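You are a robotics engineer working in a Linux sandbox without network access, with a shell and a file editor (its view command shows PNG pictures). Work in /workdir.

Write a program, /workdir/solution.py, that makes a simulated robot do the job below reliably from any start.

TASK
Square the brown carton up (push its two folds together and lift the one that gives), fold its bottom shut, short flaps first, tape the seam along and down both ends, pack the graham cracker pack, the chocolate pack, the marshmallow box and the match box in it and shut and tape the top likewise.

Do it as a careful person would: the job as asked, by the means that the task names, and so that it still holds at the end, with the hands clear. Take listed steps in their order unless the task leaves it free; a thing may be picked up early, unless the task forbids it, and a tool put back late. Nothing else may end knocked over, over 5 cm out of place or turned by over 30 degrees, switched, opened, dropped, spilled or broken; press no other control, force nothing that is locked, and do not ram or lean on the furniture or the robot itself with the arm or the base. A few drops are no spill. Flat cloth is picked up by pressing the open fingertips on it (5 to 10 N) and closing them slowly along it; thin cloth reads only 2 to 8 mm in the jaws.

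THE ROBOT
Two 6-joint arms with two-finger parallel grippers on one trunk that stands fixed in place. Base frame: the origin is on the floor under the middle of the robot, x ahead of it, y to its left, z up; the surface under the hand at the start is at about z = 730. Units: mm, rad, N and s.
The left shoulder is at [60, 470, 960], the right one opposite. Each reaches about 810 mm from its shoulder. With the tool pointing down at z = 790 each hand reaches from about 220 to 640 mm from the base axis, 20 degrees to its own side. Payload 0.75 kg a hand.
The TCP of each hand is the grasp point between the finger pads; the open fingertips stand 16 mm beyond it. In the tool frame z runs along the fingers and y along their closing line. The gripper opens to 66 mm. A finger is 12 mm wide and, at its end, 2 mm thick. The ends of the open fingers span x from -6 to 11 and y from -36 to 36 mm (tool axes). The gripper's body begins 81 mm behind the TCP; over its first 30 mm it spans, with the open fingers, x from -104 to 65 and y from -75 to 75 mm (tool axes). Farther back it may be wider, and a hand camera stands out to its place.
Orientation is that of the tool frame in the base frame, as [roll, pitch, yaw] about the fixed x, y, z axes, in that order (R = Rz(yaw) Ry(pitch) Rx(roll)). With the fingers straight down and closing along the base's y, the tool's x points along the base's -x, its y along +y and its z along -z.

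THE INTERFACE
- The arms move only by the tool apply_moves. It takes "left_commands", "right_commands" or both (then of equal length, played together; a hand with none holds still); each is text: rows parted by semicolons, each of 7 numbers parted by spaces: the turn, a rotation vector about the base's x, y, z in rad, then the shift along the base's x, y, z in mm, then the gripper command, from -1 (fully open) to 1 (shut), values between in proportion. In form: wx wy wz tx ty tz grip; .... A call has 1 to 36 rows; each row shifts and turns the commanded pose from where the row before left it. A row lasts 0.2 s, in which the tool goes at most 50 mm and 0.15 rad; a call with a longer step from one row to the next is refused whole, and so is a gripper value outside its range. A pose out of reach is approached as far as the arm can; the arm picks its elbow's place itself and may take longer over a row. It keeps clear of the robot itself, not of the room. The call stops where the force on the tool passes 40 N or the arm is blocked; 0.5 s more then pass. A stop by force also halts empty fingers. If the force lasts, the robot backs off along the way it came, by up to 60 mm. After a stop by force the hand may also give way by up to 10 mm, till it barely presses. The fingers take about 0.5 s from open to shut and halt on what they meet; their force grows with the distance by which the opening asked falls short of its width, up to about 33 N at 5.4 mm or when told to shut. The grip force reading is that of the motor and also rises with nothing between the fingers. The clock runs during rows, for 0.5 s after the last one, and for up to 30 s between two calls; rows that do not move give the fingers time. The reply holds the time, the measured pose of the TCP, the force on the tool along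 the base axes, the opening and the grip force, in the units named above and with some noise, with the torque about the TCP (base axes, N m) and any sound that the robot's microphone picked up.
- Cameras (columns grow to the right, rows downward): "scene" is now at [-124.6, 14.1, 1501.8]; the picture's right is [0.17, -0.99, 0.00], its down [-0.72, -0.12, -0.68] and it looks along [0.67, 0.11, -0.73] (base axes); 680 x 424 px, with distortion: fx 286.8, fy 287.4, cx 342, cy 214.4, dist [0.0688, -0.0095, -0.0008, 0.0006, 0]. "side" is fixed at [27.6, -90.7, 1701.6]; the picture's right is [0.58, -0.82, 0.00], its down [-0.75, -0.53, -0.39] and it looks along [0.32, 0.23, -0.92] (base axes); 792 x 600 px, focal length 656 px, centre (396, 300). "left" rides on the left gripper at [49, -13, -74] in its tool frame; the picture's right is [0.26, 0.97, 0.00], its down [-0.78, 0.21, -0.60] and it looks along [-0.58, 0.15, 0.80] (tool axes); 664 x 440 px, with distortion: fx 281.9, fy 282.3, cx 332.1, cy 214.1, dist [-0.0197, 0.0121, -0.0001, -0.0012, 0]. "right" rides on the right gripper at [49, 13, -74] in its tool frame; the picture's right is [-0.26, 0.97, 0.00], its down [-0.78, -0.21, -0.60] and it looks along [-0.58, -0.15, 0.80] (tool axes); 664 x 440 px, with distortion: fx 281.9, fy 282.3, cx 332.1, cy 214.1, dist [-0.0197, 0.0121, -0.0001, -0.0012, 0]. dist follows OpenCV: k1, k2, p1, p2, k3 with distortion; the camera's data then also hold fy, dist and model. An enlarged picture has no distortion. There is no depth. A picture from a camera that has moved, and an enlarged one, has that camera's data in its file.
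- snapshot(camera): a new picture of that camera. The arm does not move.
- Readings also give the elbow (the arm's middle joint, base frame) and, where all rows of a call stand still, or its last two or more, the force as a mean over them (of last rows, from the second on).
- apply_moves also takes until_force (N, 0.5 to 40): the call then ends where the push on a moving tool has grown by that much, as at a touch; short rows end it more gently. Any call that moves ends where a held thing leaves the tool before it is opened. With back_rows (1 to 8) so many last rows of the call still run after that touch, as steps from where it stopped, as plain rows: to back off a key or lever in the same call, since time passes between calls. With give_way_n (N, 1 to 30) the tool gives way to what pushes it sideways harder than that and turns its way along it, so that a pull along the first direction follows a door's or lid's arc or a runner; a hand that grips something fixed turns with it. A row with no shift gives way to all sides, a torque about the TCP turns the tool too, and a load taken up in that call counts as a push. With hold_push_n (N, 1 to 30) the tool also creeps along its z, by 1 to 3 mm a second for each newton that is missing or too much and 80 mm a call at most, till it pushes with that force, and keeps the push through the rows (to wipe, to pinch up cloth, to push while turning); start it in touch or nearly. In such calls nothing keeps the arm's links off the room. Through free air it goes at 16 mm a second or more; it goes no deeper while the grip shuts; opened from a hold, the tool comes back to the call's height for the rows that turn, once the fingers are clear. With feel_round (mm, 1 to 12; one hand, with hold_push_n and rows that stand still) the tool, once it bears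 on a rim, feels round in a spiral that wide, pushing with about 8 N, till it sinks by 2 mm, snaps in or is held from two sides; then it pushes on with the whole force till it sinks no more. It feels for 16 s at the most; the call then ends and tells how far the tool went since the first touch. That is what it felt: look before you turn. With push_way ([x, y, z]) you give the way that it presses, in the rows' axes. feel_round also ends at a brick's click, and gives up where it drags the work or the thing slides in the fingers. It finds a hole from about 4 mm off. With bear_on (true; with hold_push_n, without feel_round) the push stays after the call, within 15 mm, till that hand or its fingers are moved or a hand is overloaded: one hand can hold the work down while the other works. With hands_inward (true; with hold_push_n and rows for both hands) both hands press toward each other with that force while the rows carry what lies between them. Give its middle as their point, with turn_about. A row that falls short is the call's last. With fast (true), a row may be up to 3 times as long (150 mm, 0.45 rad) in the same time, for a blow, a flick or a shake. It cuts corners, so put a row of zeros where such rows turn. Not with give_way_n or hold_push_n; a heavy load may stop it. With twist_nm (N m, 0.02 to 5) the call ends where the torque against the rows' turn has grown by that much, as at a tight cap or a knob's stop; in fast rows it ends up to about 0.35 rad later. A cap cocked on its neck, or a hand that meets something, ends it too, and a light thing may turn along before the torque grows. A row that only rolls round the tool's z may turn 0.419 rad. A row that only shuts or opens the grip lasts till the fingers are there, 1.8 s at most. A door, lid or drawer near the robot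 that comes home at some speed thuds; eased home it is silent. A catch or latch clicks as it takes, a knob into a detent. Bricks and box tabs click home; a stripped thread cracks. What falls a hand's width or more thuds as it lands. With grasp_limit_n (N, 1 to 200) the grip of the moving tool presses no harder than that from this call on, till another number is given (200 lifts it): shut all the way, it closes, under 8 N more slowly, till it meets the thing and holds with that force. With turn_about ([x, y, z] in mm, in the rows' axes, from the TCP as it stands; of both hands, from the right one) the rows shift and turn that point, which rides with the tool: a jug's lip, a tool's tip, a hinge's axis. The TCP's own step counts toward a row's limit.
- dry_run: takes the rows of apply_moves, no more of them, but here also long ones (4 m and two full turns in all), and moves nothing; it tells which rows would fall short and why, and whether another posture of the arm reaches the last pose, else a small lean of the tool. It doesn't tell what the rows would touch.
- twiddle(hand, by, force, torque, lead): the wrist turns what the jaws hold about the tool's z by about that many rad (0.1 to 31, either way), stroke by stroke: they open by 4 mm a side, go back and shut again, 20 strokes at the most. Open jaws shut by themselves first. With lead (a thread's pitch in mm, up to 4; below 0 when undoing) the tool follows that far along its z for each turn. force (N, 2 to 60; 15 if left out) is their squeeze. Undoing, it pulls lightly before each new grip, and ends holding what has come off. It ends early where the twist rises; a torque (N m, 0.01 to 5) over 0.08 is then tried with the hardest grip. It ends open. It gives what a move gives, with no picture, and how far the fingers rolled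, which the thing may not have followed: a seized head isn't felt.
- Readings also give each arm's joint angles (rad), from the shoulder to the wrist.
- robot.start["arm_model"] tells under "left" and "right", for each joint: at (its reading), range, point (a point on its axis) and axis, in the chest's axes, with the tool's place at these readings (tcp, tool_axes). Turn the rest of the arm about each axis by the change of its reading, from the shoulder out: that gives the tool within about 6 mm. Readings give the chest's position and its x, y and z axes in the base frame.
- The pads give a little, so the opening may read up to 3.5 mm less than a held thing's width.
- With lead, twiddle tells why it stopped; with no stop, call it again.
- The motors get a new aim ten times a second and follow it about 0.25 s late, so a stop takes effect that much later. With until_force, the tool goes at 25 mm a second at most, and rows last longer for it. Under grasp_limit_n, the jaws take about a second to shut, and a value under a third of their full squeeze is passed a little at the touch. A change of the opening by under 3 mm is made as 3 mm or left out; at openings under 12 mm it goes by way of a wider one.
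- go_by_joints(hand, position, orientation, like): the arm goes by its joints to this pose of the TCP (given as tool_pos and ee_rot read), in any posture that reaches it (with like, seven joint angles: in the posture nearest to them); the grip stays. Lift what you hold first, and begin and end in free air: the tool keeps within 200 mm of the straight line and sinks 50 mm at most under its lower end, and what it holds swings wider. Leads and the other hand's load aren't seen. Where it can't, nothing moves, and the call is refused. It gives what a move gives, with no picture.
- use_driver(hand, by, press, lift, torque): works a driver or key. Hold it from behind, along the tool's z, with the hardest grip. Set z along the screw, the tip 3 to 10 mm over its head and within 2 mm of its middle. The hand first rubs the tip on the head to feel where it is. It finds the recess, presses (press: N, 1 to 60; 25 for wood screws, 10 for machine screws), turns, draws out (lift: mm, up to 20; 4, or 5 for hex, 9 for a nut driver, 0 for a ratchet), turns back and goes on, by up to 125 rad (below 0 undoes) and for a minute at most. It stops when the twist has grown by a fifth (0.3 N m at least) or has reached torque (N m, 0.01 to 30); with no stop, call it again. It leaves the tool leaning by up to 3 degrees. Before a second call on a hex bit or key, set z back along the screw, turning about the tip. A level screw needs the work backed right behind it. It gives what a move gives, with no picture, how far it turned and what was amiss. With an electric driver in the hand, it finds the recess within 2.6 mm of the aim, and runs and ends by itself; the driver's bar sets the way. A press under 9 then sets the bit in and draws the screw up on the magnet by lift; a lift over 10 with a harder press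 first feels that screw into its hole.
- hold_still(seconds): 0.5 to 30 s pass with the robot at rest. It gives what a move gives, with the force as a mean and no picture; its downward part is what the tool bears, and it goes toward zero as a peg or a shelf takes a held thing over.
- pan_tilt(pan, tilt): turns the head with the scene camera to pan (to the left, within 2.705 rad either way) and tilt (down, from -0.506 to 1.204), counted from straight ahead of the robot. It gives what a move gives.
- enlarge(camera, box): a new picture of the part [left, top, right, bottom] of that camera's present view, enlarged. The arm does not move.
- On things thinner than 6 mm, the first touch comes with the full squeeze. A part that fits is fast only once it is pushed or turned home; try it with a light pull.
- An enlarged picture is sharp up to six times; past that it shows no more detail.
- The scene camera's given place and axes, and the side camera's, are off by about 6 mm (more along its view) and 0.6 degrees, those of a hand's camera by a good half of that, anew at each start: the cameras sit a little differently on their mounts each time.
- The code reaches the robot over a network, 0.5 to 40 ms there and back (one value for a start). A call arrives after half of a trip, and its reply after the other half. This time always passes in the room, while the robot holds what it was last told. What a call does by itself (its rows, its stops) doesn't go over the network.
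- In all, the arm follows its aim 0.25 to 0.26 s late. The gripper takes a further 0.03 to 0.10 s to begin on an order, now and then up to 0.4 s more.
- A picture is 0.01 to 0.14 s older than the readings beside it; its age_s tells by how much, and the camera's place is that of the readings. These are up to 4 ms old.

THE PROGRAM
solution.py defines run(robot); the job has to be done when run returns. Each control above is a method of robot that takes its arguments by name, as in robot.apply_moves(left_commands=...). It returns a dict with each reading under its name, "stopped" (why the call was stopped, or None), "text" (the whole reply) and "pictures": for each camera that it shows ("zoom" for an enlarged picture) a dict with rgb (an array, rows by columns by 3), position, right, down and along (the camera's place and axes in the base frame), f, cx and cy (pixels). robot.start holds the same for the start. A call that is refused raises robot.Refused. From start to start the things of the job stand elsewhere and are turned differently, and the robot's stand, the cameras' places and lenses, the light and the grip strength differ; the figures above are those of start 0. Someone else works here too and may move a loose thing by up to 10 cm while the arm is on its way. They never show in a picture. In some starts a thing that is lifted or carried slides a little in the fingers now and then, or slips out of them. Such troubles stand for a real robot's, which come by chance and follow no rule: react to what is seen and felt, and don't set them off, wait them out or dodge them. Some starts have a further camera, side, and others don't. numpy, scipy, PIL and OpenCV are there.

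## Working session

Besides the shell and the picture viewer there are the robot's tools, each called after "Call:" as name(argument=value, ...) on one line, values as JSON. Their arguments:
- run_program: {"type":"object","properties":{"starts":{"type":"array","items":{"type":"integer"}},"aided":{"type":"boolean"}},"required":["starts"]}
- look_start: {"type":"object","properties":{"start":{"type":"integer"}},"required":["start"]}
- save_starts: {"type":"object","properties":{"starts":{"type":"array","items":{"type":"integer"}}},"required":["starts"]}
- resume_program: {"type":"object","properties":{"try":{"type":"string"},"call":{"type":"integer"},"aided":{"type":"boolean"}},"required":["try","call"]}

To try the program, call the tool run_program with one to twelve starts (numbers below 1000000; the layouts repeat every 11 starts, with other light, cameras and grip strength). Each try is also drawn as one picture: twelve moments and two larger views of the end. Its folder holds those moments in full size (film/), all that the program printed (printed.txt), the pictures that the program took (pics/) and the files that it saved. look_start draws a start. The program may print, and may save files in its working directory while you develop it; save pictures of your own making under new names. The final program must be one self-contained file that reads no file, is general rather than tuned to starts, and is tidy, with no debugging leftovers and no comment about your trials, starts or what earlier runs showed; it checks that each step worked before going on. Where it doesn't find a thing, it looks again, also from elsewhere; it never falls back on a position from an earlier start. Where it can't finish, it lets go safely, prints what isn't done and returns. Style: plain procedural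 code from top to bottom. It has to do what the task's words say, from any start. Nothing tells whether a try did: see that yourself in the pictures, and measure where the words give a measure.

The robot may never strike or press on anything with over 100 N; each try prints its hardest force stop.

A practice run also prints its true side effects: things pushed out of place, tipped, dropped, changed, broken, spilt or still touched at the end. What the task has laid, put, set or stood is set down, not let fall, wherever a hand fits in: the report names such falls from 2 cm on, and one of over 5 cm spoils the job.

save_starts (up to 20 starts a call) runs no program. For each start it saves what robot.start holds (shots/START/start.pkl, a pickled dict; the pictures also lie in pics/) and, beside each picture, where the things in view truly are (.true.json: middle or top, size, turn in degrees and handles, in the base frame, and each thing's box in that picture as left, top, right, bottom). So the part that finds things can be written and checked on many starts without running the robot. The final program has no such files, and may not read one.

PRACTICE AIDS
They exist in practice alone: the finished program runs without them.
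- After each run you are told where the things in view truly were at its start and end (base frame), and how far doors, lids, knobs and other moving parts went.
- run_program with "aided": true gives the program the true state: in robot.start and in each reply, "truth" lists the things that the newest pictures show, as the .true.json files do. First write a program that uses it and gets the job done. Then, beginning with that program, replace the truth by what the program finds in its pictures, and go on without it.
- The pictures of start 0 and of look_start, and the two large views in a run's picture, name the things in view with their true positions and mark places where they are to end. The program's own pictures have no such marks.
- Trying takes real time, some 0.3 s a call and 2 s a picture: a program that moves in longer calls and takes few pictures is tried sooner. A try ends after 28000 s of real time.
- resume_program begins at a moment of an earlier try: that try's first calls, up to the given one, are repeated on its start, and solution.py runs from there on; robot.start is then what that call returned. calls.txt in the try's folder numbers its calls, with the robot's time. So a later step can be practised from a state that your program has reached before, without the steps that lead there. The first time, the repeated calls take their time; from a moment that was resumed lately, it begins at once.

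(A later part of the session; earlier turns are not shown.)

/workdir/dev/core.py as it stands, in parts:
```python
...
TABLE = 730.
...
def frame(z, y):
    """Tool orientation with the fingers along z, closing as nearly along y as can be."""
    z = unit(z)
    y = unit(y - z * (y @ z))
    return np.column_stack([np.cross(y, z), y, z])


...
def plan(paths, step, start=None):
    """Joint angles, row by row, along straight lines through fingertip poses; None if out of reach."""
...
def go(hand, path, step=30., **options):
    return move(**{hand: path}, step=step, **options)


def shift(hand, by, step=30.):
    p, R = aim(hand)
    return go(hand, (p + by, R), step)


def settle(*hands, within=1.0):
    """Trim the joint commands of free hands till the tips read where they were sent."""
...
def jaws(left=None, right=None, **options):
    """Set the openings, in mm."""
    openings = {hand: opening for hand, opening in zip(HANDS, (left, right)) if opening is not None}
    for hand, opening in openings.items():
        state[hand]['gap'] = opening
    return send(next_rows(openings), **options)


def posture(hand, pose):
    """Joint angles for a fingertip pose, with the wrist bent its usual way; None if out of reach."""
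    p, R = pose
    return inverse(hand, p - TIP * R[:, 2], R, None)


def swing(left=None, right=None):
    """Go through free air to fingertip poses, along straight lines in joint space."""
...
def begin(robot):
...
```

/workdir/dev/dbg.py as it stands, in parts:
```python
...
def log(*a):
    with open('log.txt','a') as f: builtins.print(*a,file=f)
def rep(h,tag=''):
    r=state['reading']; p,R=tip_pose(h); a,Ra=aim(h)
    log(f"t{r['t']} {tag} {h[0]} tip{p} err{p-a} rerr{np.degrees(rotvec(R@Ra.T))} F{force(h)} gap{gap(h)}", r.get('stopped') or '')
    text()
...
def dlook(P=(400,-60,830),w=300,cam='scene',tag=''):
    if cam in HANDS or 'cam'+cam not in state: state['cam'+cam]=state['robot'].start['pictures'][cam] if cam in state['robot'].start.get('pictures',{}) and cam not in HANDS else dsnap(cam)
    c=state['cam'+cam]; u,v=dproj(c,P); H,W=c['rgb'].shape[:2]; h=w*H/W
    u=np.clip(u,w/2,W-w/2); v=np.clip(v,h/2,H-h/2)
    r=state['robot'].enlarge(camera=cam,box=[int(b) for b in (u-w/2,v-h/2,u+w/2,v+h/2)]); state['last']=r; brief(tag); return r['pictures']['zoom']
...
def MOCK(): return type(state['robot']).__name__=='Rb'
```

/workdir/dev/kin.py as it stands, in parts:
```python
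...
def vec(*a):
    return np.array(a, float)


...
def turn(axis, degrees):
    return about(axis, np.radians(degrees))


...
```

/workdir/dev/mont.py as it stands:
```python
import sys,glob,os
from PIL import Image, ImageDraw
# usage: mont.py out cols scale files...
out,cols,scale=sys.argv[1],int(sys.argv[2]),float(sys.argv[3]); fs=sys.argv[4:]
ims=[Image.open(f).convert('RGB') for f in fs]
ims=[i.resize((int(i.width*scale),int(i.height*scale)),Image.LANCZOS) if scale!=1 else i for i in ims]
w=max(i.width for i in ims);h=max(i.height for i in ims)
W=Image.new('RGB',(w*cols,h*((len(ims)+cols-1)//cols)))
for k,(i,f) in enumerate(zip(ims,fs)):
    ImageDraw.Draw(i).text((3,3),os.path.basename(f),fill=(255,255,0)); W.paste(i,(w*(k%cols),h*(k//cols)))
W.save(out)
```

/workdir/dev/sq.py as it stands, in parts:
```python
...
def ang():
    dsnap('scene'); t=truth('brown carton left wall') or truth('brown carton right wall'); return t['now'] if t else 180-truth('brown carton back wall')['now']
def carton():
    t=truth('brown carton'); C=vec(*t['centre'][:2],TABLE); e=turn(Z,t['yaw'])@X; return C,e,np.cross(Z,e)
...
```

```bash
cd /workdir && cat dev/kin.py dev/core.py
```

```text
import numpy as np
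from scipy.spatial.transform import Rotation

HANDS = ('left', 'right')
X, Y, Z = np.eye(3)
SHOULDER = {'left': np.array([60., 470., 960.]), 'right': np.array([60., -470., 960.])}
JOINT_SIGN = {'left': np.array([-1, 1, 1, -1, 1, -1]), 'right': np.ones(6)}
JOINT_LOW = np.array([-3.03, -1.79, 0.06, -3.03, -1.81, -3.03])
JOINT_HIGH = np.array([3.03, 1.20, 3.08, 3.03, 2.17, 3.03])
UPPER_ARM, ELBOW_LEAN, FOREARM, WRIST = 305.85, 0.196, 300., 199.7
TOOL_IN_WRIST = np.array([[0., 0., 1.], [0., 1., 0.], [-1., 0., 0.]])


def vec(*a):
    return np.array(a, float)


def unit(v):
    return np.asarray(v, float) / np.linalg.norm(v)


def about(axis, angle):
    """Rotation by an angle in rad about a unit axis."""
    x, y, z = axis
    k = np.array([[0, -z, y], [z, 0, -x], [-y, x, 0]])
    return np.eye(3) + np.sin(angle) * k + (1 - np.cos(angle)) * k @ k


def turn(axis, degrees):
    return about(axis, np.radians(degrees))


def rotvec(R):
    return Rotation.from_matrix(R).as_rotvec()


def wrap(a):
    return (a + np.pi) % (2 * np.pi) - np.pi


def forward(hand, q):
    upper = about(Z, q[0]) @ about(Y, q[1] + ELBOW_LEAN)
    fore = about(Z, q[0]) @ about(Y, q[1] + q[2] - np.pi / 2)
    R = fore @ about(X, q[3]) @ about(Y, q[4]) @ about(X, q[5]) @ TOOL_IN_WRIST
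    return SHOULDER[hand] + UPPER_ARM * upper[:, 2] + FOREARM * fore[:, 0] + WRIST * R[:, 2], R


def inverse(hand, p, R, like):
    """Joint angles for a pose, in the posture nearest to `like`; None where there are none."""
    w = p - WRIST * R[:, 2] - SHOULDER[hand]
    d = np.linalg.norm(w)
    if not 120 < d < UPPER_ARM + FOREARM - 3:
        return None
    heading = np.arctan2(w[1], w[0])
    lean = np.arctan2(np.hypot(w[0], w[1]), w[2])
    at_shoulder = np.arccos((UPPER_ARM ** 2 + d * d - FOREARM ** 2) / (2 * UPPER_ARM * d))
    at_elbow = np.arccos((UPPER_ARM ** 2 + FOREARM ** 2 - d * d) / (2 * UPPER_ARM * FOREARM))
    q1 = lean - at_shoulder - ELBOW_LEAN
    q2 = np.pi - at_elbow + ELBOW_LEAN
    M = (about(Z, heading) @ about(Y, q1 + q2 - np.pi / 2)).T @ R @ TOOL_IN_WRIST.T
    q4 = np.arccos(np.clip(M[0, 0], -1, 1))
    q3, q5 = np.arctan2(M[1, 0], -M[2, 0]), np.arctan2(M[0, 1], M[0, 2])
    q = vec(heading, q1, q2, q3, q4, q5)
    if like is not None:
        wrists = [like[3:] + wrap(wrist - like[3:]) for wrist in (q[3:], vec(q3 + np.pi, -q4, q5 + np.pi))]
        q[3:] = min(wrists, key=lambda wrist: np.abs(wrist - like[3:]).sum())
    return q if np.all(q > JOINT_LOW) and np.all(q < JOINT_HIGH) else None


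# ---------------------------------------------------------------- moving the arms

TABLE = 730.
TIP = 16.
DOWN = np.diag([-1., 1., -1.])
state = {}


class Trouble(Exception):
    """A step cannot be done."""


def frame(z, y):
    """Tool orientation with the fingers along z, closing as nearly along y as can be."""
    z = unit(z)
    y = unit(y - z * (y @ z))
    return np.column_stack([np.cross(y, z), y, z])


def leaning(toward, degrees):
    """Finger direction: down, with the tips ahead in a level direction."""
    return -Z * np.cos(np.radians(degrees)) + toward * np.sin(np.radians(degrees))


def tip_pose(hand):
    """Where the fingertips' end is read to be, and the tool's orientation."""
    reading = state['reading']
    R = Rotation.from_euler('xyz', reading[hand + '_ee_rot']).as_matrix()
    return np.array(reading[hand + '_tool_pos']) + TIP * R[:, 2], R


def tip(hand):
    return tip_pose(hand)[0]


def force(hand):
    return np.array(state['reading'][hand + '_contact_force'])


def gap(hand):
    return state['reading'][hand + '_finger_gap']


def joints(hand):
    rough = np.array(state['reading'][hand + '_joint angles'])[[0, 1, 3, 4, 5, 6]] * JOINT_SIGN[hand]
    p, R = tip_pose(hand)
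    fine = inverse(hand, p - TIP * R[:, 2], R, rough)
    return rough if fine is None or np.abs(fine - rough).max() > 0.05 else fine


def aim(hand):
    """The fingertip pose that the hand was last sent to."""
    p, R = forward(hand, state[hand]['q'])
    return p + TIP * R[:, 2], R


def with_play(hand):
    """The joint command that brings a joint to its aim against friction and sag."""
    arm = state[hand]
    q = arm['q']
    p, R = forward(hand, q)
    elbow = UPPER_ARM * np.sin(q[1] + ELBOW_LEAN) / 100
    load = np.linalg.norm((p - 100 * R[:, 2] - SHOULDER[hand])[:2]) / 100
    up = vec(3.5, 11.5 - 4.9 * elbow - 0.4 * load, -1.5, 4, 10, 4) / 1000
    down = vec(-3, -9.5 - 6.5 * elbow - 4 * load, -19, -4, 0, -4) / 1000
    return np.clip(q + arm['trim'] + (up + down) / 2 + arm['way'] * (up - down) / 2, JOINT_LOW, JOINT_HIGH)


def next_rows(hands):
    """The rows that take the hands' commanded poses to their joint commands."""
    steps = {}
    for hand in hands:
        arm = state[hand]
        p, R = forward(hand, with_play(hand))
        steps[hand] = np.r_[rotvec(R @ arm['sent'][1].T), p - arm['sent'][0]]
        arm['sent'] = p, R
    count = 1 + int(max(max(np.linalg.norm(s[:3]) / 0.148, np.linalg.norm(s[3:]) / 49) for s in steps.values()))
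    return {hand: [' '.join('%.5f' % v for v in np.r_[s / count, np.clip(1 - state[hand]['gap'] / 33, -1, 1)])] * count
            for hand, s in steps.items()}


def take_over(hand):
    """Carry on from where the hand has come to rest."""
    p, R = tip_pose(hand)
    state[hand].update(q=joints(hand), way=np.zeros(6), trim=np.zeros(6), sent=(p - TIP * R[:, 2], R))


def send(rows, **options):
    """Play rows for one or both hands; True unless the robot stopped them."""
    for first in range(0, len(next(iter(rows.values()))), 36):
        commands = {hand + '_commands': ';'.join(r[first:first + 36]) for hand, r in rows.items()}
        state['reading'] = state['robot'].apply_moves(**commands, **options)
        if state['reading']['stopped']:
            for hand in rows:
                take_over(hand)
            return False
    return True


def plan(paths, step, start=None):
    """Joint angles, row by row, along straight lines through fingertip poses; None if out of reach."""
    q = {hand: state[hand]['q'] if start is None else start[hand] for hand in paths}
    planned = {hand: [] for hand in paths}
    for k in range(max(len(path) for path in paths.values())):
        legs, count = {}, 1
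        for hand, path in paths.items():
            p, R = forward(hand, q[hand])
            p = p + TIP * R[:, 2]
            goal, attitude = path[min(k, len(path) - 1)]
            legs[hand] = p, R, goal - p, rotvec(attitude @ R.T)
            count = max(count, np.linalg.norm(goal - p) / step, np.linalg.norm(legs[hand][3]) * 330 / step)
        count = int(np.ceil(count - 1e-3))
        for hand, (p, R, shift, spin) in legs.items():
            for part in np.arange(1, count + 1) / count:
                attitude = Rotation.from_rotvec(spin * part).as_matrix() @ R
                reached = inverse(hand, p + shift * part - TIP * attitude[:, 2], attitude, q[hand])
                if reached is None or np.abs(reached - q[hand]).max() > 0.35:
                    return None
                q[hand] = reached
                planned[hand].append(reached)
    return planned


def play(planned, **options):
    rows = {hand: [] for hand in planned}
    for postures in zip(*planned.values()):
        for hand, q in zip(planned, postures):
            arm = state[hand]
            change = q - arm['q']
            arm['way'] = np.clip(arm['way'] + change / 0.001, -1, 1)
            arm['trim'] = arm['trim'] * np.exp(-np.abs(change).max() / 0.5)
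            arm['q'] = q
        for hand, more in next_rows(planned).items():
            rows[hand] += more
    return send(rows, **options)


def move(left=None, right=None, step=30., **options):
    """Move one or both hands through fingertip poses (position, orientation), in step with each other."""
    paths = {hand: path if isinstance(path, list) else [path]
             for hand, path in zip(HANDS, (left, right)) if path is not None}
    planned = plan(paths, step)
    if planned is None:
        raise Trouble('a pose is out of reach')
    return play(planned, **options)


def go(hand, path, step=30., **options):
    return move(**{hand: path}, step=step, **options)


def shift(hand, by, step=30.):
    p, R = aim(hand)
    return go(hand, (p + by, R), step)


def settle(*hands, within=1.0):
    """Trim the joint commands of free hands till the tips read where they were sent."""
    for _ in range(5):
        astray = [hand for hand in hands if np.linalg.norm(tip(hand) - aim(hand)[0]) > within]
        for hand in astray:
            arm = state[hand]
            error = np.clip(arm['q'] - joints(hand), -0.03, 0.03)
            off = np.abs(error) > vec(1, 1, 1.3, 3, 2.5, 8) * within / 1000
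            onward = error * arm['way'] > 0
            arm['trim'] = arm['trim'] + off * error * np.where(onward, 0.9, 0.4)
            arm['way'] = np.where(off, np.sign(error), arm['way'])
        if not astray or not send(next_rows(astray)):
            return


def jaws(left=None, right=None, **options):
    """Set the openings, in mm."""
    openings = {hand: opening for hand, opening in zip(HANDS, (left, right)) if opening is not None}
    for hand, opening in openings.items():
        state[hand]['gap'] = opening
    return send(next_rows(openings), **options)


def posture(hand, pose):
    """Joint angles for a fingertip pose, with the wrist bent its usual way; None if out of reach."""
    p, R = pose
    return inverse(hand, p - TIP * R[:, 2], R, None)


def swing(left=None, right=None):
    """Go through free air to fingertip poses, along straight lines in joint space."""
    goals = {hand: posture(hand, pose) for hand, pose in zip(HANDS, (left, right)) if pose is not None}
    if any(q is None for q in goals.values()):
        raise Trouble('a pose is out of reach')
    count = 1 + int(max(np.abs((q - state[hand]['q']) * vec(15, 15, 12, 8, 8, 8)).max() for hand, q in goals.items()))
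    return play({hand: list(np.linspace(state[hand]['q'], q, count + 1)[1:]) for hand, q in goals.items()})


def begin(robot):
    state.update(robot=robot, reading=robot.start)
    for hand in HANDS:
        reading = state['reading']
        state['reading'] = robot.go_by_joints(hand=hand, position=list(np.add(reading[hand + '_tool_pos'], 3 * Z)),
                                              orientation=list(reading[hand + '_ee_rot']))
        state[hand] = {'gap': 66. if gap(hand) > 63 else max(gap(hand) - 8, 0)}
        take_over(hand)
        state[hand]['sent'] = (np.add(reading[hand + '_tool_pos'], 3 * Z),
                               Rotation.from_euler('xyz', reading[hand + '_ee_rot']).as_matrix())
```

```bash
cd /workdir && cat dev/dbg.py dev/mk.sh dev/last.sh dev/mock.py dev/sq.py
```

```text
# ---- dev only
import builtins, pickle, time
np.set_printoptions(precision=1, suppress=True, linewidth=200)
def log(*a):
    with open('log.txt','a') as f: builtins.print(*a,file=f)
def rep(h,tag=''):
    r=state['reading']; p,R=tip_pose(h); a,Ra=aim(h)
    log(f"t{r['t']} {tag} {h[0]} tip{p} err{p-a} rerr{np.degrees(rotvec(R@Ra.T))} F{force(h)} gap{gap(h)}", r.get('stopped') or '')
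    text()
def text():
    for l in state['reading'].get('text','').split('\n'):
        if l and not l.startswith(('t:','left','right','chest','head','stops so','stopped')): log('   TEXT',l[:200])
def qs(h): log('  q',h,np.round(joints(h),2).tolist())
def dsnap(c):
    r=state['robot'].snapshot(camera=c); state['last']=r; return r['pictures'][c]
def dproj(c,P):
    P=np.asarray(P,float)-c['position']; x=P@c['right']/(P@c['along']); y=P@c['down']/(P@c['along'])
    return np.stack([c['cx']+c['f']*x,c['cy']+c.get('fy',c['f'])*y],-1)
def truth(name):
    for t in state.get('last',state['robot'].start).get('truth',[]):
        if t['name']==name: return t
def brief(tag=''):
    o=[]
    for t in state['last'].get('truth',[]):
        n=t['name'].replace('brown carton','')
        if n=='': o.append(f"C{[int(v) for v in t['centre']]} yaw{t['yaw']:g} tilt{t['tilt']:g}")
        elif 'now' in t: o.append(f"{''.join(w[0] for w in n.split())}={t['now']:.0f}")
        elif 'gun' in n: o.append(f"gun{[int(v) for v in t['centre']]} yaw{t['yaw']:g} tilt{t['tilt']:g}")
    log('   T',tag,' '.join(o))
def dlook(P=(400,-60,830),w=300,cam='scene',tag=''):
    if cam in HANDS or 'cam'+cam not in state: state['cam'+cam]=state['robot'].start['pictures'][cam] if cam in state['robot'].start.get('pictures',{}) and cam not in HANDS else dsnap(cam)
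    c=state['cam'+cam]; u,v=dproj(c,P); H,W=c['rgb'].shape[:2]; h=w*H/W
    u=np.clip(u,w/2,W-w/2); v=np.clip(v,h/2,H-h/2)
    r=state['robot'].enlarge(camera=cam,box=[int(b) for b in (u-w/2,v-h/2,u+w/2,v+h/2)]); state['last']=r; brief(tag); return r['pictures']['zoom']
def near(h,p,z,y):
    best=None
    for s in (1,-1):
        R=frame(z,s*np.asarray(y)); q=posture(h,(p,R))
        if q is None: continue
        c=abs(q[5])
        if best is None or c<best[0]: best=(c,R)
    return best[1]

CAM_AT={'left':vec(49,-13,-74),'right':vec(49,13,-74)}
CAM_ALONG={'left':unit(vec(-.58,.15,.80)),'right':unit(vec(-.58,-.15,.80))}
def peek(h,P,way,dist=220,w=300,tag='',step=30):
    """hand camera looks at P along way; picks the roll nearest in joint space"""
    way=unit(way); best=None; a=CAM_ALONG[h]; A=frame(a,Y)
    for roll in range(0,360,15):
        R=frame(way,Z if abs(way[2])<.9 else X)@turn(Z,roll)@A.T; p=P-dist*way-R@CAM_AT[h]
        if min((p+R@vec(x,y,z))[2] for x in(-104,65) for y in (-75,75) for z in(-81,-140))<790: continue
        q=inverse(h,p,R,None)
        if q is None: continue
        c=np.abs(q-state[h]['q']).sum()
        if best is None or c<best[0]: best=(c,q)
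    if best is None: return log('peek out of reach',tag)
    p,R=forward(h,best[1]); swing(**{h:(p+TIP*R[:,2],R)}); return dlook(P,w,h,tag)

def MOCK(): return type(state['robot']).__name__=='Rb'
#!/bin/bash
cd /workdir; cat dev/kin.py dev/core.py dev/dbg.py "$@" > solution.py; python3 -m py_compile solution.py
#!/bin/bash
# usage: last.sh cols scale pattern ; env W N M R
cd /workdir; R=${R:-$(ls -d runs/* | sort | tail -1)}; echo $R
cat $R/log.txt 2>/dev/null | cut -c1-${W:-190} | tail -${N:-200}; grep -A12 Traceback $R/printed.txt 2>/dev/null | tail -8
F=$(ls $R/pics/*.png | grep -v /000_ | grep -E "${3:-zoom}" | tail -${M:-24}); [ -n "$F" ] && python3 dev/mont.py pics/m.png ${1:-3} ${2:-0.7} $F; true
import sys,pickle,json,glob,os,numpy as np,traceback
st=int(sys.argv[1]) if len(sys.argv)>1 else 10
os.makedirs('/tmp/mock',exist_ok=True); os.chdir('/tmp/mock')
if os.path.exists('log.txt'): os.remove('log.txt')
G={}; exec(compile(open('/workdir/solution.py').read(),'solution.py','exec'),G)
start=pickle.load(open(f'/workdir/shots/{st}/start.pkl','rb'))
T={}
for f in glob.glob(f'/workdir/shots/{st}/pics/*.true.json'):
    for t in json.load(open(f))['things']: T[t['name']]=t
if 'red tape gun' not in T: T['red tape gun']=dict(name='red tape gun',centre=[474,-416,759],yaw=10,tilt=0)
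start['truth']=list(T.values())
class Rb:
    class Refused(Exception): pass
    def __init__(s): s.start=start; s.r=dict(start); s.r['stopped']=None; s.r['text']=''; s.n=0
    def apply_moves(s,**k):
        s.n+=1
        for h in('left','right'):
            if h+'_commands' in k:
                A=np.array([[float(x) for x in r.split()] for r in k[h+'_commands'].split(';')])
                if np.linalg.norm(A[:,3:6],axis=1).max()>50 or np.linalg.norm(A[:,:3],axis=1).max()>.15: print('ROW TOO LONG',np.linalg.norm(A[:,3:6],axis=1).max(),np.linalg.norm(A[:,:3],axis=1).max(),traceback.extract_stack()[2:5])
                q=G['state'][h]['q']; p,R=G['forward'](h,q); p=p.copy(); p[2]=max(p[2],731-16*R[2,2])
                s.r[h+'_tool_pos']=list(p); s.r[h+'_ee_rot']=list(G['Rotation'].from_matrix(R).as_euler('xyz'))
                s.r[h+'_joint angles']=list(np.insert(q*G['JOINT_SIGN'][h],2,0)); s.r[h+'_finger_gap']=G['state'][h]['gap']
        s.r['t']=round(s.r['t']+.5+.2*len(A),1); return dict(s.r)
    def enlarge(s,camera,box): r=dict(s.r); r['pictures']={'zoom':start['pictures'][camera]}; return r
    def __getattr__(s,n): return lambda **k: dict(s.r)
rb=Rb(); G['run'](rb); print('mock ok',rb.n,'calls',rb.r['t'],'s')
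if len(sys.argv)>2: print(open('log.txt').read())
def table_touch(*hands):
    todo=list(hands)
    for k in range(12):
        move(**{h:(aim(h)[0]-2*Z,aim(h)[1]) for h in todo})
        todo=[h for h in todo if tip(h)[2]-aim(h)[0][2]<4]
        if not todo: break
def edge_frame(d,lean):
    R=frame(leaning(d,lean),np.cross(Z,d))
    return R if R[:,0]@d>0 else R@np.diag([-1,-1,1])
def ang():
    dsnap('scene'); t=truth('brown carton left wall') or truth('brown carton right wall'); return t['now'] if t else 180-truth('brown carton back wall')['now']
def carton():
    t=truth('brown carton'); C=vec(*t['centre'][:2],TABLE); e=turn(Z,t['yaw'])@X; return C,e,np.cross(Z,e)
def drag(C,yaw,C2,yaw2):
    def poses(t,z):
        c=C+(C2-C)*t; e=turn(Z,yaw+(yaw2-yaw)*t)@X
        return {'left':(c-70*e+z*Z,edge_frame(-Y,18)),'right':(c+215*e+z*Z,edge_frame(Y,18))}
    jaws(0,0); swing(**poses(0,140)); move(**poses(0,35),step=20); move(**poses(0,9),step=6)
    ts=np.linspace(0,1,5)[1:]
    move(**{h:[poses(t,9)[h] for t in ts] for h in HANDS},step=12); move(**poses(1,25),step=8); move(**poses(1,130)); dlook(tag='dragged')
def square():
    C,e,n=carton(); L=C-115*e; F=C+275*e
    RL=edge_frame(e,18); RR=near('right',F+30*Z,leaning(-e,25),e); oR=-33*RR[:,1]*np.sign(RR[:,1]@e)
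    jaws(0,66)
    swing(left=(L-13*e+130*Z,RL),right=(F+oR+16*e+130*Z,RR)); move(left=(L-13*e+12*Z,RL),right=(F+oR+16*e+12*Z,RR)); settle(*HANDS)
    table_touch(*HANDS); zr=tip('right')[2]-oR[2]
    go('right',(F+oR+12*e+(zr-TABLE+10)*Z,RR),step=5); settle('right',within=0.6)
    for k in range(12):
        shift('right',-2.5*e)
        if (tip('right')-aim('right')[0])@e>3.5: break
    P0=tip('right'); log('contact',P0-oR,zr); H=P0-160*e-5.6*Z
    def arc(th,s): a=np.radians(th); return H+(160-s)*(np.cos(a)*e+np.sin(a)*Z)
    pl=aim('left')[0]
    move(left=[(pl+9*e,RL),(pl+16*e,RL)],right=[(arc(4,12),RR),(arc(8,22),RR)],step=3)
    move(left=[(pl+15*e,RL),(pl+12*e,RL)],right=[(arc(14,20),RR),(arc(22,16),RR)],step=4); rep('right'); rep('left'); log(ang())
    RL2=edge_frame(e,26)
    move(left=(pl+3*Z+6*e,RL2),right=(arc(30,12),RR),step=10); rep('left')
    go('right',[(arc(th,s),RR) for th,s in ((40,11),(50,10),(60,9),(70,7),(77,6))],step=8); rep('right'); rep('left'); dlook(tag='77')
    pl,RL=aim('left'); go('left',[(pl-6*e+5*Z,RL),(pl+60*Z-25*e,RL)],step=6); go('left',(pl+230*Z-160*e,RL),step=25); dlook(tag='left away')
    go('right',[(arc(th,6),RR) for th in (85,95,105,113,121)],step=8); rep('right'); dlook(tag='121')
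    p=arc(124,0); p[2]=H[2]+113-6; go('right',(p,RR),step=6); rep('right'); dlook(tag='135')
    shift('right',120*Z,25); dlook(tag='rest')
```

```bash
cd /workdir && cat dev/two.py dev/e9.py dev/e10.py dev/e11.py dev/gn.py dev/e7.py dev/geo.py; cat shots/10/pics/000_scene.true.json | head -150
```

```text
SIDE={'left':Y,'right':-Y}
def wall_pose(hand,stage,half,sign,press,single):
    """stage: middle, unit from the left wall to the right wall, line of the two fingertips"""
    middle,across,line=stage
    inward=across if hand=='left' else -across
    w=-SIDE[hand]+0.6*inward-1.4*Z
    z=leaning(-SIDE[hand],68)
    R=(frame(z,np.cross(z,X)) if SINGLE==0 else frame(z,X*(1 if hand=='left' else -1))) if single else frame(w-line*(w@line),sign*line)
    return middle-inward*(half+5.5*abs(R[:,0]@inward)-press),R
def lag(across): return (aim('left')[0]-tip('left')-aim('right')[0]+tip('right'))@across
def carry(stages,half,single=(),squeeze=9,look=None):
    signs={}; starts={}
    for h in HANDS:
        best=None
        for s in (1,-1):
            path=[wall_pose(h,st,half,s,0,h in single) for st in stages]; first=wall_pose(h,stages[0],half,s,-15,h in single); first=(first[0]+110*Z+90*SIDE[h],first[1])
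            q=posture(h,first)
            pl=None if q is None else plan({h:path},20,{h:q})
            if pl:
                c=np.abs(np.array(pl[h])[:,5]).max()+(0 if path[-1][1][2,0]<0.3 else 1)
                if best is None or c<best[0]: best=(c,s,first)
        if best is None: raise Trouble('cannot carry '+h)
        signs[h]=best[1]; state[h]['gap']=0 if h in single else 66; starts[h]=best[2]; log(h,best[:2])
    swing(**starts)
    both=lambda sts,press:{h:[wall_pose(h,st,half,signs[h],press,h in single) for st in sts] for h in HANDS}
    move(**{h:(p[0][0]+50*SIDE[h],p[0][1]) for h,p in both(stages[:1],-15).items()},step=25); move(**both(stages[:1],-12),step=12); settle(*HANDS)
    press=-12
    while press<20:
        press+=np.clip((squeeze-lag(stages[0][1]))/2,1,3); move(**both(stages[:1],press),step=4)
        if lag(stages[0][1])>squeeze-1.5 or MOCK() and press>0: break
    log('press',press,lag(stages[0][1])); rep('left'); rep('right')
    if look: look()
    if FINE:
        m,a,l=stages[0]
        B=both(stages[:1],press)
        for dl,dr in ((20*Z,0),(40*Z,0),(40*Z,20*Z),(40*Z,40*Z),(60*Z,60*Z),(0,0),(25*X,25*X),(0,0)):
            move(left=(B['left'][0][0]+dl,B['left'][0][1]),right=(B['right'][0][0]+dr,B['right'][0][1]),step=6); rep('left'); rep('right'); dsnap('scene'); brief()
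        raise Trouble('fine')
    for k in range(1,len(stages),3):
        move(**both(stages[k:k+3],press),step=12); st=stages[k:k+3][-1]; log('lag %.1f'%lag(st[1]),force('left'),force('right'))
        press+=np.clip((squeeze-lag(st[1]))/3,-2,2)
        if look: look()
    move(**both(stages[-1:],press-16),step=4)
    move(**{h:[(aim(h)[0]+10*Z+70*SIDE[h],aim(h)[1]),(aim(h)[0]+130*Z+130*SIDE[h]-20*X,aim(h)[1])] for h in HANDS})
def stand_up(C,e,n,goal=vec(355,-50,0),yaw1=-42):
    K0=np.column_stack([e,n,Z]); grip=vec(0,0,22); c0=C+83*Z
    yaw0=np.degrees(np.arctan2(e[1],e[0])); st=[]
    def stage(c,K): st.append((c+K@grip,K[:,0],K[:,2]))
    stage(c0,K0); stage(c0+30*Z,K0)
    up=vec(*goal[:2],905)
    for t in np.linspace(0,1,7): stage(c0+(up-c0)*min(1,.55+t),turn(Z,yaw0+(-75-yaw0)*t)@turn(X,-90*t))
    for t in np.linspace(0,1,4)[1:]: stage(up-25*t*Z,turn(Z,-75+(yaw1+75)*t)@turn(X,-90))
    stage(vec(*goal[:2],TABLE+131),turn(Z,yaw1)@turn(X,-90))
    carry(st,115,['left'],squeeze=SQ,look=lambda:dlook((400,-50,850),260))
def turn_round(c,yaw0,goal=vec(375,-70,0),yaw1=0):
    st=[]
    def stage(c,z,yaw): K=turn(Z,yaw); st.append((vec(*c[:2],TABLE+z),-K[:,1],K[:,0]))
    stage(c,130,yaw0)
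    for t in np.linspace(0,1,5): stage(c+(goal-c)*t,155,yaw0+(yaw1-yaw0)*t)
    stage(goal,130,yaw1)
    carry(st,80+3,['right'],look=lambda:dlook((400,-50,850),260))
def run(robot):
    begin(robot); C,e,n=carton(); drag(C,truth('brown carton')['yaw'],vec(385,-10,TABLE),-90)
    if MOCK(): truth('brown carton')['centre']=[385,-10,732]
    square(); go('right',(vec(380,-300,1000),aim('right')[1]))
    C,e,n=carton(); stand_up(C,e,n); dlook((400,-50,850),260)
    turn_round(vec(355,-50,0),-42); dlook((400,-50,850),260)
FINE=True; SINGLE=0; SQ=16
def run(robot):
    begin(robot); dsnap('scene'); C,e,n=carton()
    try: stand_up(C,e,n)
    except Trouble as t: log(t)
def slide(R,p,opening,tag):
    state['left']['gap']=opening
    swing(left=(p+120*Z,R)); go('left',(p+30*Z,R))
    out=[]
    for dz in (30,6,-6):
        go('left',(p+dz*Z,R),step=6); F=[]; E=[]
        for dy in (-25,25,-25):
            go('left',(p+dz*Z+dy*Y,R),step=8); F.append(force('left')); E.append(tip('left')-aim('left')[0])
        log(tag,dz,'dF',(F[2]-F[1])/2,'F',(F[2]+F[1])/2,'dE',(E[2]-E[1])/2,'E',(E[2]+E[1])/2)
    go('left',(p+120*Z,R)); dsnap('scene'); brief()
def run(robot):
    begin(robot); jaws(0,0); R=edge_frame(Y,5)
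    swing(right=(vec(400,-150,860),R)); go('right',(vec(400,-150,765),R)); go('right',(vec(400,-150,722),R),step=5); rep('right')
    slide(edge_frame(-Y,0),vec(380,50,730),0,'shut vertical')
    slide(edge_frame(-Y,20),vec(380,50,730),0,'shut lean20')
    slide(edge_frame(-Y,0),vec(380,50,730),66,'open vertical')
    slide(edge_frame(-Y,0),vec(540,50,730)*0+vec(240,120,721),0,'table')
def gun():
    t=truth('red tape gun'); return vec(*t['centre']),t['yaw']
ROLLER=vec(141.5,-50.5,0); GRIP=vec(-54,-18,-19)
def gpose(roller,G): return roller+G@(GRIP-ROLLER),G@DOWN
def gatt(yaw,pitch,roll=90): return turn(Z,yaw)@turn(Y,pitch)@turn(X,roll)
def roller_now():
    p,R=tip_pose('right'); return p+R@DOWN@(ROLLER-GRIP)
def on_nose(xy,G):
    c=abs(G[2,2]); return gpose(vec(*xy[:2],TABLE+29*c+12*np.sqrt(1-c*c)),G)
def gun_in_tool():
    t=truth('red tape gun')
    if not t: return log('no gun')
    p,R=tip_pose('right'); G=R@DOWN
    c=G.T@(vec(*t['centre'])-p)+GRIP; s=f'gun centre off (gun axes) {c}'
    if 'handles' in t: s+=f" handle off {G.T@(vec(*t['handles'][0])-p)+GRIP-vec(-94,-18,0)}"
    log(s,'tilt',t['tilt'],'yaw',t['yaw'])
def take_gun():
    go('right',(vec(300,-300,1050),DOWN)); dsnap('scene'); dsnap('right')
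    c,yaw=gun(); Rg=turn(Z,yaw); ro=c+Rg@ROLLER; P,R=gpose(ro,Rg)
    jaws(right=50)
    go('right',[(P+120*Z,R),(P+60*Z,R)]); go('right',(P,R),step=10); settle('right')
    jaws(right=0); rep('right')
    go('right',[on_nose(ro+t*vec(-20,40,0),gatt(yaw-(yaw+10)*t,40*t,90*t)) for t in np.linspace(0.1,1,10)],step=15); rep('right'); qs('right')
    dlook(ro+60*Z,170); gun_in_tool()
    return ro,yaw
def run(robot):
    begin(robot)
    RL=frame(leaning(-Y,35),X); RL=RL if RL[2,0]>0 else RL@np.diag([-1,-1,1])
    jaws(left=0)
    go('left',[(vec(430,60,900),RL),(vec(430,-60,770),RL)]); go('left',(vec(430,-60,728),RL),step=5); rep('left')
    ro,yaw=take_gun()
    G=gatt(-10,50)
    go('right',[gpose(ro+vec(-20,40,60),G),gpose(vec(560,-170,800),G)],step=20); settle('right'); rep('right'); qs('right')
    dlook(roller_now()+60*Z,170); gun_in_tool(); dsnap('right'); dsnap('left'); dlook(roller_now(),120,'left')
    for z in (775,765,760,755,750,745,740,735):
        go('right',gpose(vec(560,-170,z),G),step=5); rep('right'); log('roller',roller_now(),state['reading']['right_ft_torque'])
    dlook(roller_now(),160,'left'); gun_in_tool()
    for x in (540,510,470,430):
        go('right',gpose(vec(x,-170+(560-x)*0.176,735),G),step=8); rep('right'); log('roller',roller_now(),state['reading']['right_ft_torque'])
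        dlook(roller_now(),300,'left'); gun_in_tool()
    dlook(roller_now()+60*Z,170)
    for z in (760,790,830):
        go('right',gpose(vec(430,-147,z),G),step=8); rep('right'); log('roller',roller_now(),state['reading']['right_ft_torque']); dlook(roller_now(),300,'left')
import numpy as np, json, cv2
from PIL import Image
def cam(path):
    c=json.load(open(path.replace('.png','.json')))
    for k in('position','right','down','along'): c[k]=np.array(c[k])
    c['rgb']=np.array(Image.open(path).convert('RGB')); return c
def ray(c,uv):
    uv=np.asarray(uv,float).reshape(-1,2)
    K=np.array([[c['f'],0,c['cx']],[0,c.get('fy',c['f']),c['cy']],[0,0,1]])
    xy=cv2.undistortPoints(uv.reshape(-1,1,2),K,np.array(c.get('dist',[0]*5),float)).reshape(-1,2)
    return xy[:,:1]*c['right']+xy[:,1:]*c['down']+c['along']
def onz(c,uv,z):
    d=ray(c,uv); return c['position']+d*((z-c['position'][2])/d[:,2])[:,None]
def project(c,P):
    P=np.asarray(P,float).reshape(-1,3)-c['position']
    Q=np.stack([P@c['right'],P@c['down'],P@c['along']],-1)
    K=np.array([[c['f'],0,c['cx']],[0,c.get('fy',c['f']),c['cy']],[0,0,1]])
    return cv2.projectPoints(Q,np.zeros(3),np.zeros(3),K,np.array(c.get('dist',[0]*5),float))[0].reshape(-1,2)
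def ortho(c,cx,cy,yaw,w,h,z,s=3):
    a=np.radians(yaw); X,Y=np.meshgrid(np.arange(-w/2,w/2,1/s),-np.arange(-h/2,h/2,1/s))
    P=np.stack([cx+X*np.cos(a)-Y*np.sin(a),cy+X*np.sin(a)+Y*np.cos(a),X*0+z],-1)
    uv=project(c,P).reshape(X.shape+(2,)).astype(np.float32)
    im=cv2.remap(c['rgb'],uv[...,0],uv[...,1],cv2.INTER_LINEAR)
    for x in range(int(-w/2/20)*20,int(w/2),20):
        u=int((x+w/2)*s); im[:,u]=im[:,u]*0.7+70; cv2.putText(im,str(x),(u+2,10),0,0.35,(255,255,0))
    for y in range(int(-h/2/20)*20,int(h/2),20):
        v=int((-y+h/2)*s)
        if v<im.shape[0]: im[v]=im[v]*0.7+70; cv2.putText(im,str(y),(2,v-2),0,0.35,(255,255,0))
    return im
{"time_s": 0.0, "things": [{"name": "brown carton", "centre": [460.0, 10.0, 732.0], "size": [230.0, 101.0, 4.0], "yaw": -90.0, "tilt": 0, "foot_top_z": [730.0, 733.0]}, {"name": "graham cracker pack", "centre": [320.0, 268.0, 750.0], "size": [125.0, 55.0, 40.0], "yaw": 77.0, "tilt": 0, "foot_top_z": [730.0, 770.0], "box": [258, 259, 307, 296]}, {"name": "brown carton inside", "top": [415.0, 10.0, 813.0], "size": [218.0, 148.0], "yaw": -90.0}, {"name": "chocolate pack", "centre": [426.0, 298.0, 743.0], "size": [125.0, 50.0, 26.0], "yaw": 97.0, "tilt": 0, "foot_top_z": [730.0, 756.0], "box": [262, 240, 305, 258]}, {"name": "marshmallow box", "centre": [516.0, 245.0, 751.0], "size": [105.0, 56.0, 42.0], "yaw": -89.0, "tilt": 0, "foot_top_z": [730.0, 772.0], "box": [289, 217, 324, 240]}, {"name": "match box", "centre": [670.0, 260.0, 743.0], "size": [85.0, 48.0, 26.0], "yaw": 36.0, "tilt": 0, "foot_top_z": [730.0, 756.0], "box": [303, 188, 324, 210]}, {"name": "brown carton front bottom flap", "centre": [369.0, 10.0, 732.0], "handles": [[336.0, 47.0, 732.0]], "moves": "turns", "axis": [0.0, 1.0, 0.0], "pivot": [409.0, 10.0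, 732.0], "now": 0.0, "shut_open": [90.0, 0.0], "box": [333, 269, 412, 296]}, {"name": "brown carton left bottom flap", "centre": [373.0, 45.0, 738.0], "handles": [[340.0, 19.0, 739.0]], "moves": "turns", "axis": [0.0, -1.0, 0.03], "pivot": [413.0, 45.0, 738.0], "now": 0.0, "shut_open": [90.0, 0.0], "box": [333, 260, 389, 290]}, {"name": "brown carton back bottom flap", "centre": [369.0, -150.0, 741.0], "handles": [[336.0, -187.0, 741.0]], "moves": "turns", "axis": [0.0, -1.0, 0.0], "pivot": [409.0, -150.0, 741.0], "now": 0.0, "shut_open": [90.0, 0.0], "box": [389, 267, 473, 303]}, {"name": "brown carton left wall", "centre": [460.0, 45.0, 738.0], "moves": "turns", "axis": [-1.0, 0.0, 0.0], "pivot": [460.0, -35.0, 739.0], "now": 2.0, "shut_open": [90.0, 0.0], "box": [337, 237, 391, 266]}, {"name": "brown carton back wall", "centre": [460.0, -150.0, 741.0], "moves": "turns", "axis": [-1.0, 0.0, 0.0], "pivot": [460.0, -265.0, 739.0], "now": 178.0, "shut_open": [90.0, 0.0], "box": [389, 240, 471, 278]}, {"name": "brown carton right bottom flap", "centre": [373.0, -185.0, 735.0], "handles": [[340.0, -159.0, 734.0]], "moves": "turns", "axis": [0.0, 1.0, -0.03], "pivot": [413.0, -185.0, 735.0], "now": -0.0, "shut_open": [90.0, 0.0]}, {"name": "brown carton left top flap", "centre": [547.0, 45.0, 738.0], "handles": [[580.0, 45.0, 738.0]], "moves": "turns", "axis": [0.0, 1.0, -0.03], "pivot": [507.0, 45.0, 738.0], "now": 0.0, "shut_open": [90.0, 0.0], "box": [343, 220, 391, 242]}, {"name": "brown carton front top flap", "centre": [551.0, 10.0, 732.0], "handles": [[584.0, 10.0, 732.0]], "moves": "turns", "axis": [0.0, -1.0, 0.0], "pivot": [511.0, 10.0, 732.0], "now": 0.0, "shut_open": [90.0, 0.0], "box": [390, 225, 393, 241]}, {"name": "brown carton back top flap", "centre": [551.0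, -150.0, 741.0], "handles": [[584.0, -150.0, 741.0]], "moves": "turns", "axis": [0.0, 1.0, 0.0], "pivot": [511.0, -150.0, 741.0], "now": 0.0, "shut_open": [90.0, 0.0], "box": [392, 223, 464, 249]}]}
```

View /workdir/start0/pics/000_scene.png

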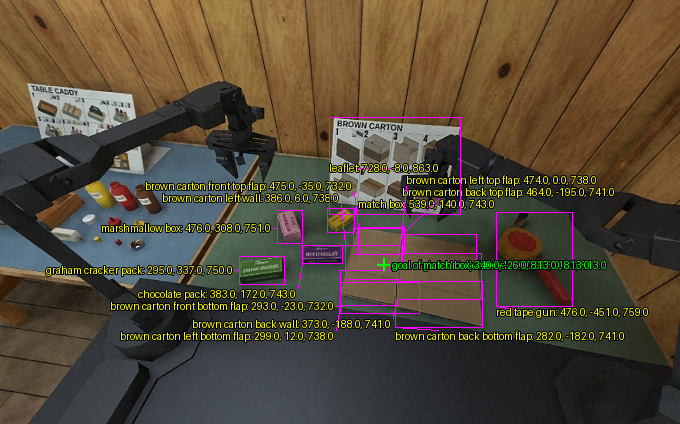

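```bash
cd /workdir
cat > dev/up.py <<'E'
def hang(C,e,n,theta,goal=vec(375,-70,0),sag=0):
    K0=np.column_stack([e,n,Z]); a=np.radians(theta)
    P0=C+160*np.cos(a)*e-92*n+(160*np.sin(a)+5)*Z
    yaw0=np.degrees(np.arctan2(e[1],e[0]))
    P1=vec(goal[0]+160*np.cos(a)*-1,goal[1]-82,TABLE+222)
    def stages(T):
        out=[(P0,K0@T),(P0+40*Z,turn(Z,yaw0)@turn(X,-3)@T)]
        for t in np.linspace(0,1,9)[1:]:
            p=P0+(P1-P0)*t*.5; p[2]=P0[2]+40+(TABLE+315-P0[2]-40)*min(1,t*1.8)-max(0,t-.7)*100
            out.append((p,turn(Z,yaw0-20*t)@turn(X,-90*t)@T))
        for t in np.linspace(0,1,7)[1:]:
            p=P0+(P1-P0)*(.5+.5*t); p[2]=TABLE+285-20*t
            out.append((p,turn(Z,yaw0-20+(-160-yaw0)*t)@turn(X,-90+sag*t)@T))
        return out
    best=None
    for s in (1,-1):
        T=frame(Y,s*Z); st=stages(T); first=(P0-75*n,K0@T); q=posture('right',first)
        pl=None if q is None else plan({'right':st},20,{'right':q})
        log(s,None if q is None else q.round(2).tolist(),pl and np.array(pl['right'])[-1].round(2).tolist())
        if pl and (best is None or np.abs(np.array(pl['right'])[:,5]).max()<best[0]): best=np.abs(np.array(pl['right'])[:,5]).max(),st,first
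    _,st,first=best
    jaws(right=50); swing(right=(first[0]+120*Z-40*Y,first[1])); go('right',first); go('right',st[0],step=15); settle('right'); dlook((400,-50,850),260)
    jaws(right=0); rep('right')
    go('right',st[1],step=12); dlook((400,-50,850),260)
    go('right',st[2:6],step=20); dlook((400,-50,850),260)
    go('right',st[6:10],step=20); dlook((400,-50,850),260)
    go('right',st[10:],step=20); rep('right'); dlook((400,-50,850),260)
    R=turn(Z,-180)@turn(X,-90)@(K0.T@st[0][1])
    go('right',(P1+15*Z,st[-1][1]),step=8); dlook((400,-50,850),260)
    go('right',(P1,R),step=6); rep('right'); dlook((400,-50,850),260)
    jaws(right=40); shift('right',70*Z); shift('right',-150*Y+30*Z); dlook((400,-50,850),260)
E
cat > dev/e12.py <<'E'
def run(robot):
    begin(robot); th=ang() if not MOCK() else 80; C,e,n=carton(); log(th)
    if MOCK(): C=vec(396,-20,730)
    hang(C,e,n,th)
E
dev/mk.sh dev/sq.py dev/up.py dev/e12.py && python3 -W ignore dev/mock.py 10 v | cut -c1-200 | head -20
```

```text
mock ok 14 calls 29.4 s
80
1 [1.68, 0.76, 1.76, -1.48, 1.63, -2.19] None
-1 [1.68, 0.76, 1.76, -1.48, 1.63, 0.95] [0.84, 0.24, 1.42, 0.0, 1.48, 0.84]
   T  C[460, 10, 732] yaw-90 tilt0 fbf=0 lbf=0 bbf=0 lw=2 bw=178 rbf=-0 ltf=0 ftf=0 btf=0 gun[474, -416, 759] yaw10 tilt0
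t9.7  r tip[304.  -47.8 892.6] err[0. 0. 0.] rerr[-0. -0.  0.] F[-0.3 -0.2 -0.1] gap0 
   T  C[460, 10, 732] yaw-90 tilt0 fbf=0 lbf=0 bbf=0 lw=2 bw=178 rbf=-0 ltf=0 ftf=0 btf=0 gun[474, -416, 759] yaw10 tilt0
   T  C[460, 10, 732] yaw-90 tilt0 fbf=0 lbf=0 bbf=0 lw=2 bw=178 rbf=-0 ltf=0 ftf=0 btf=0 gun[474, -416, 759] yaw10 tilt0
   T  C[460, 10, 732] yaw-90 tilt0 fbf=0 lbf=0 bbf=0 lw=2 bw=178 rbf=-0 ltf=0 ftf=0 btf=0 gun[474, -416, 759] yaw10 tilt0
t23.5  r tip[ 347.2 -152.   995. ] err[0. 0. 0.] rerr[ 0.  0. -0.] F[-0.3 -0.2 -0.1] gap0 
   T  C[460, 10, 732] yaw-90 tilt0 fbf=0 lbf=0 bbf=0 lw=2 bw=178 rbf=-0 ltf=0 ftf=0 btf=0 gun[474, -416, 759] yaw10 tilt0
   T  C[460, 10, 732] yaw-90 tilt0 fbf=0 lbf=0 bbf=0 lw=2 bw=178 rbf=-0 ltf=0 ftf=0 btf=0 gun[474, -416, 759] yaw10 tilt0
t25.9  r tip[ 347.2 -152.   952. ] err[0. 0. 0.] rerr[-0. -0. -0.] F[-0.3 -0.2 -0.1] gap0 
   T  C[460, 10, 732] yaw-90 tilt0 fbf=0 lbf=0 bbf=0 lw=2 bw=178 rbf=-0 ltf=0 ftf=0 btf=0 gun[474, -416, 759] yaw10 tilt0
   T  C[460, 10, 732] yaw-90 tilt0 fbf=0 lbf=0 bbf=0 lw=2 bw=178 rbf=-0 ltf=0 ftf=0 btf=0 gun[474, -416, 759] yaw10 tilt0
```

Call:
resume_program(try="029_start10", call=51, aided=true)

```text
start 10: the program ran to its end; ended at 97 s after 31 calls; force stops 0; side effects: none; picture: runs/034_start10/film.png
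truly, at the start (base frame, mm): brown carton middle [460.0, 10.0, 732.0], turned -90.0 degrees; graham cracker pack middle [320.0, 268.0, 750.0], turned 77.0 degrees; brown carton inside top [415.0, 10.0, 813.0], turned -90.0 degrees; chocolate pack middle [426.0, 298.0, 743.0], turned 97.0 degrees; marshmallow box middle [516.0, 245.0, 751.0], turned -89.0 degrees; match box middle [670.0, 260.0, 743.0], turned 36.0 degrees; brown carton front bottom flap middle [369.0, 10.0, 732.0], turned to 0.0 degrees (shut 90.0, open 0.0); brown carton left bottom flap middle [373.0, 45.0, 738.0], turned to 0.0 degrees (shut 90.0, open 0.0); brown carton back bottom flap middle [369.0, -150.0, 741.0], turned to 0.0 degrees (shut 90.0, open 0.0); brown carton left wall middle [460.0, 45.0, 738.0], turned to 2.0 degrees (shut 90.0, open 0.0); brown carton back wall middle [460.0, -150.0, 741.0], turned to 178.0 degrees (shut 90.0, open 0.0); brown carton right bottom flap middle [373.0, -185.0, 735.0], turned to -0.0 degrees (shut 90.0, open 0.0); brown carton left top flap middle [547.0, 45.0, 738.0], turned to 0.0 degrees (shut 90.0, open 0.0); brown carton front top flap middle [551.0, 10.0, 732.0], turned to 0.0 degrees (shut 90.0, open 0.0); brown carton back top flap middle [551.0, -150.0, 741.0], turned to 0.0 degrees (shut 90.0, open 0.0)
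truly, at the end (base frame, mm): brown carton middle [396.0, -20.0, 732.0], turned -85.0 degrees; graham cracker pack middle [320.0, 268.0, 750.0], turned 77.0 degrees; chocolate pack middle [426.0, 298.0, 743.0], turned 97.0 degrees; marshmallow box middle [516.0, 245.0, 751.0], turned -89.0 degrees; match box middle [670.0, 260.0, 743.0], turned 36.0 degrees; brown carton left wall middle [389.0, 72.0, 810.0], turned to 71.9 degrees (shut 90.0, open 0.0); brown carton left top flap middle [476.0, 79.0, 810.0], turned to 0.0 degrees (shut 90.0, open 0.0); brown carton left bottom flap middle [301.0, 65.0, 810.0], turned to 0.0 degrees (shut 90.0, open 0.0); brown carton back wall middle [400.0, -69.0, 888.0], turned to 108.1 degrees (shut 90.0, open 0.0); brown carton back top flap middle [491.0, -61.0, 888.0], turned to 0.0 degrees (shut 90.0, open 0.0); brown carton back bottom flap middle [309.0, -76.0, 888.0], turned to 0.0 degrees (shut 90.0, open 0.0); brown carton right bottom flap middle [320.0, -168.0, 809.0], turned to 0.0 degrees (shut 90.0, open 0.0); brown carton front top flap middle [487.0, -12.0, 732.0], turned to 0.0 degrees (shut 90.0, open 0.0); brown carton front bottom flap middle [305.0, -27.0, 732.0], turned to 0.0 degrees (shut 90.0, open 0.0); brown carton right wall middle [408.0, -161.0, 809.0], turned to 71.9 degrees (shut 90.0, open 0.0)
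truly, parts that move: brown carton front bottom flap turns from 90 (shut) to 0 (open) degrees: 0 at the start, 0 to 0 on the way, 0 at the end; brown carton left bottom flap turns from 90 (shut) to 0 (open) degrees: 0 at the start, 0 to 0 on the way, 0 at the end; brown carton back bottom flap turns from 90 (shut) to 0 (open) degrees: 0 at the start, 0 to 0 on the way, 0 at the end; brown carton left wall turns from 90 (shut) to 0 (open) degrees: 2 at the start, 2 to 71.9 on the way, 71.9 at the end; brown carton back wall turns from 90 (shut) to 0 (open) degrees: 178 at the start, 108.1 to 178 on the way, 108.1 at the end; brown carton right bottom flap turns from 90 (shut) to 0 (open) degrees: -0 at the start, -0 to -0 on the way, 0 at the end; brown carton left top flap turns from 90 (shut) to 0 (open) degrees: 0 at the start, 0 to 0 on the way, 0 at the end; brown carton front top flap turns from 90 (shut) to 0 (open) degrees: 0 at the start, 0 to 0 on the way, 0 at the end
```

```bash
cd /workdir && dev/last.sh 3 0.6
```

```text
runs/034_start10
71.9
1 [1.68, 0.68, 2.0, -1.55, 1.58, -2.03] None
-1 [1.68, 0.68, 2.0, -1.55, 1.58, 1.11] [0.88, 0.19, 1.49, 0.0, 1.46, 0.88]
   T  C[396, -20, 732] yaw-85 tilt0 bbf=0 rbf=0 bw=108 lbf=0 fbf=0 rw=72 lw=72 ltf=0 btf=0 rtf=0 ftf=0
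t76.5  r tip[233.6 -88.5 909.5] err[-75.  -11.   22.4] rerr[ 0.6  0.1 -0. ] F[ 0.7 -1.8  1.2] gap0.0 
   T  C[396, -20, 732] yaw-85 tilt0 bbf=0 rbf=0 bw=108 lbf=0 fbf=0 lw=72 rw=72 ltf=0 btf=0 rtf=0 ftf=0
   T  C[396, -20, 732] yaw-85 tilt0 lw=72 bbf=0 ltf=0 lbf=0 bw=108 rbf=0 btf=0 rw=72 ftf=0 fbf=0 rtf=0
   T  C[396, -20, 732] yaw-85 tilt0 bbf=0 lw=72 ltf=0 lbf=0 bw=108 rbf=0 rw=72 btf=0 fbf=0 ftf=0 rtf=0
t90.6  r tip[ 195.  -189.3 1067. ] err[-130.3  -37.3   72. ] rerr[-3.1  2.2  4. ] F[1.2 4.5 2.6] gap0.0 
   T  C[396, -20, 732] yaw-85 tilt0 bbf=0 lw=72 ltf=0 lbf=0 rbf=0 bw=108 rw=72 btf=0 ftf=0 fbf=0 rtf=0
   T  C[396, -20, 732] yaw-85 tilt0 bbf=0 lw=72 rbf=0 ltf=0 lbf=0 bw=108 rw=72 btf=0 fbf=0 rtf=0 ftf=0
t93.1  r tip[ 193.7 -190.8 1017.7] err[-131.6  -38.8   65.7] rerr[-3.3  2.7  3.9] F[0.  0.5 2.3] gap0.0 
   T  C[396, -20, 732] yaw-85 tilt0 bbf=0 rbf=0 lw=72 ltf=0 bw=108 lbf=0 rw=72 btf=0 fbf=0 rtf=0 ftf=0
   T  C[396, -20, 732] yaw-85 tilt0 lw=72 ltf=0 lbf=0 bw=108 btf=0 bbf=0 rbf=0 ftf=0 fbf=0 rw=72
```

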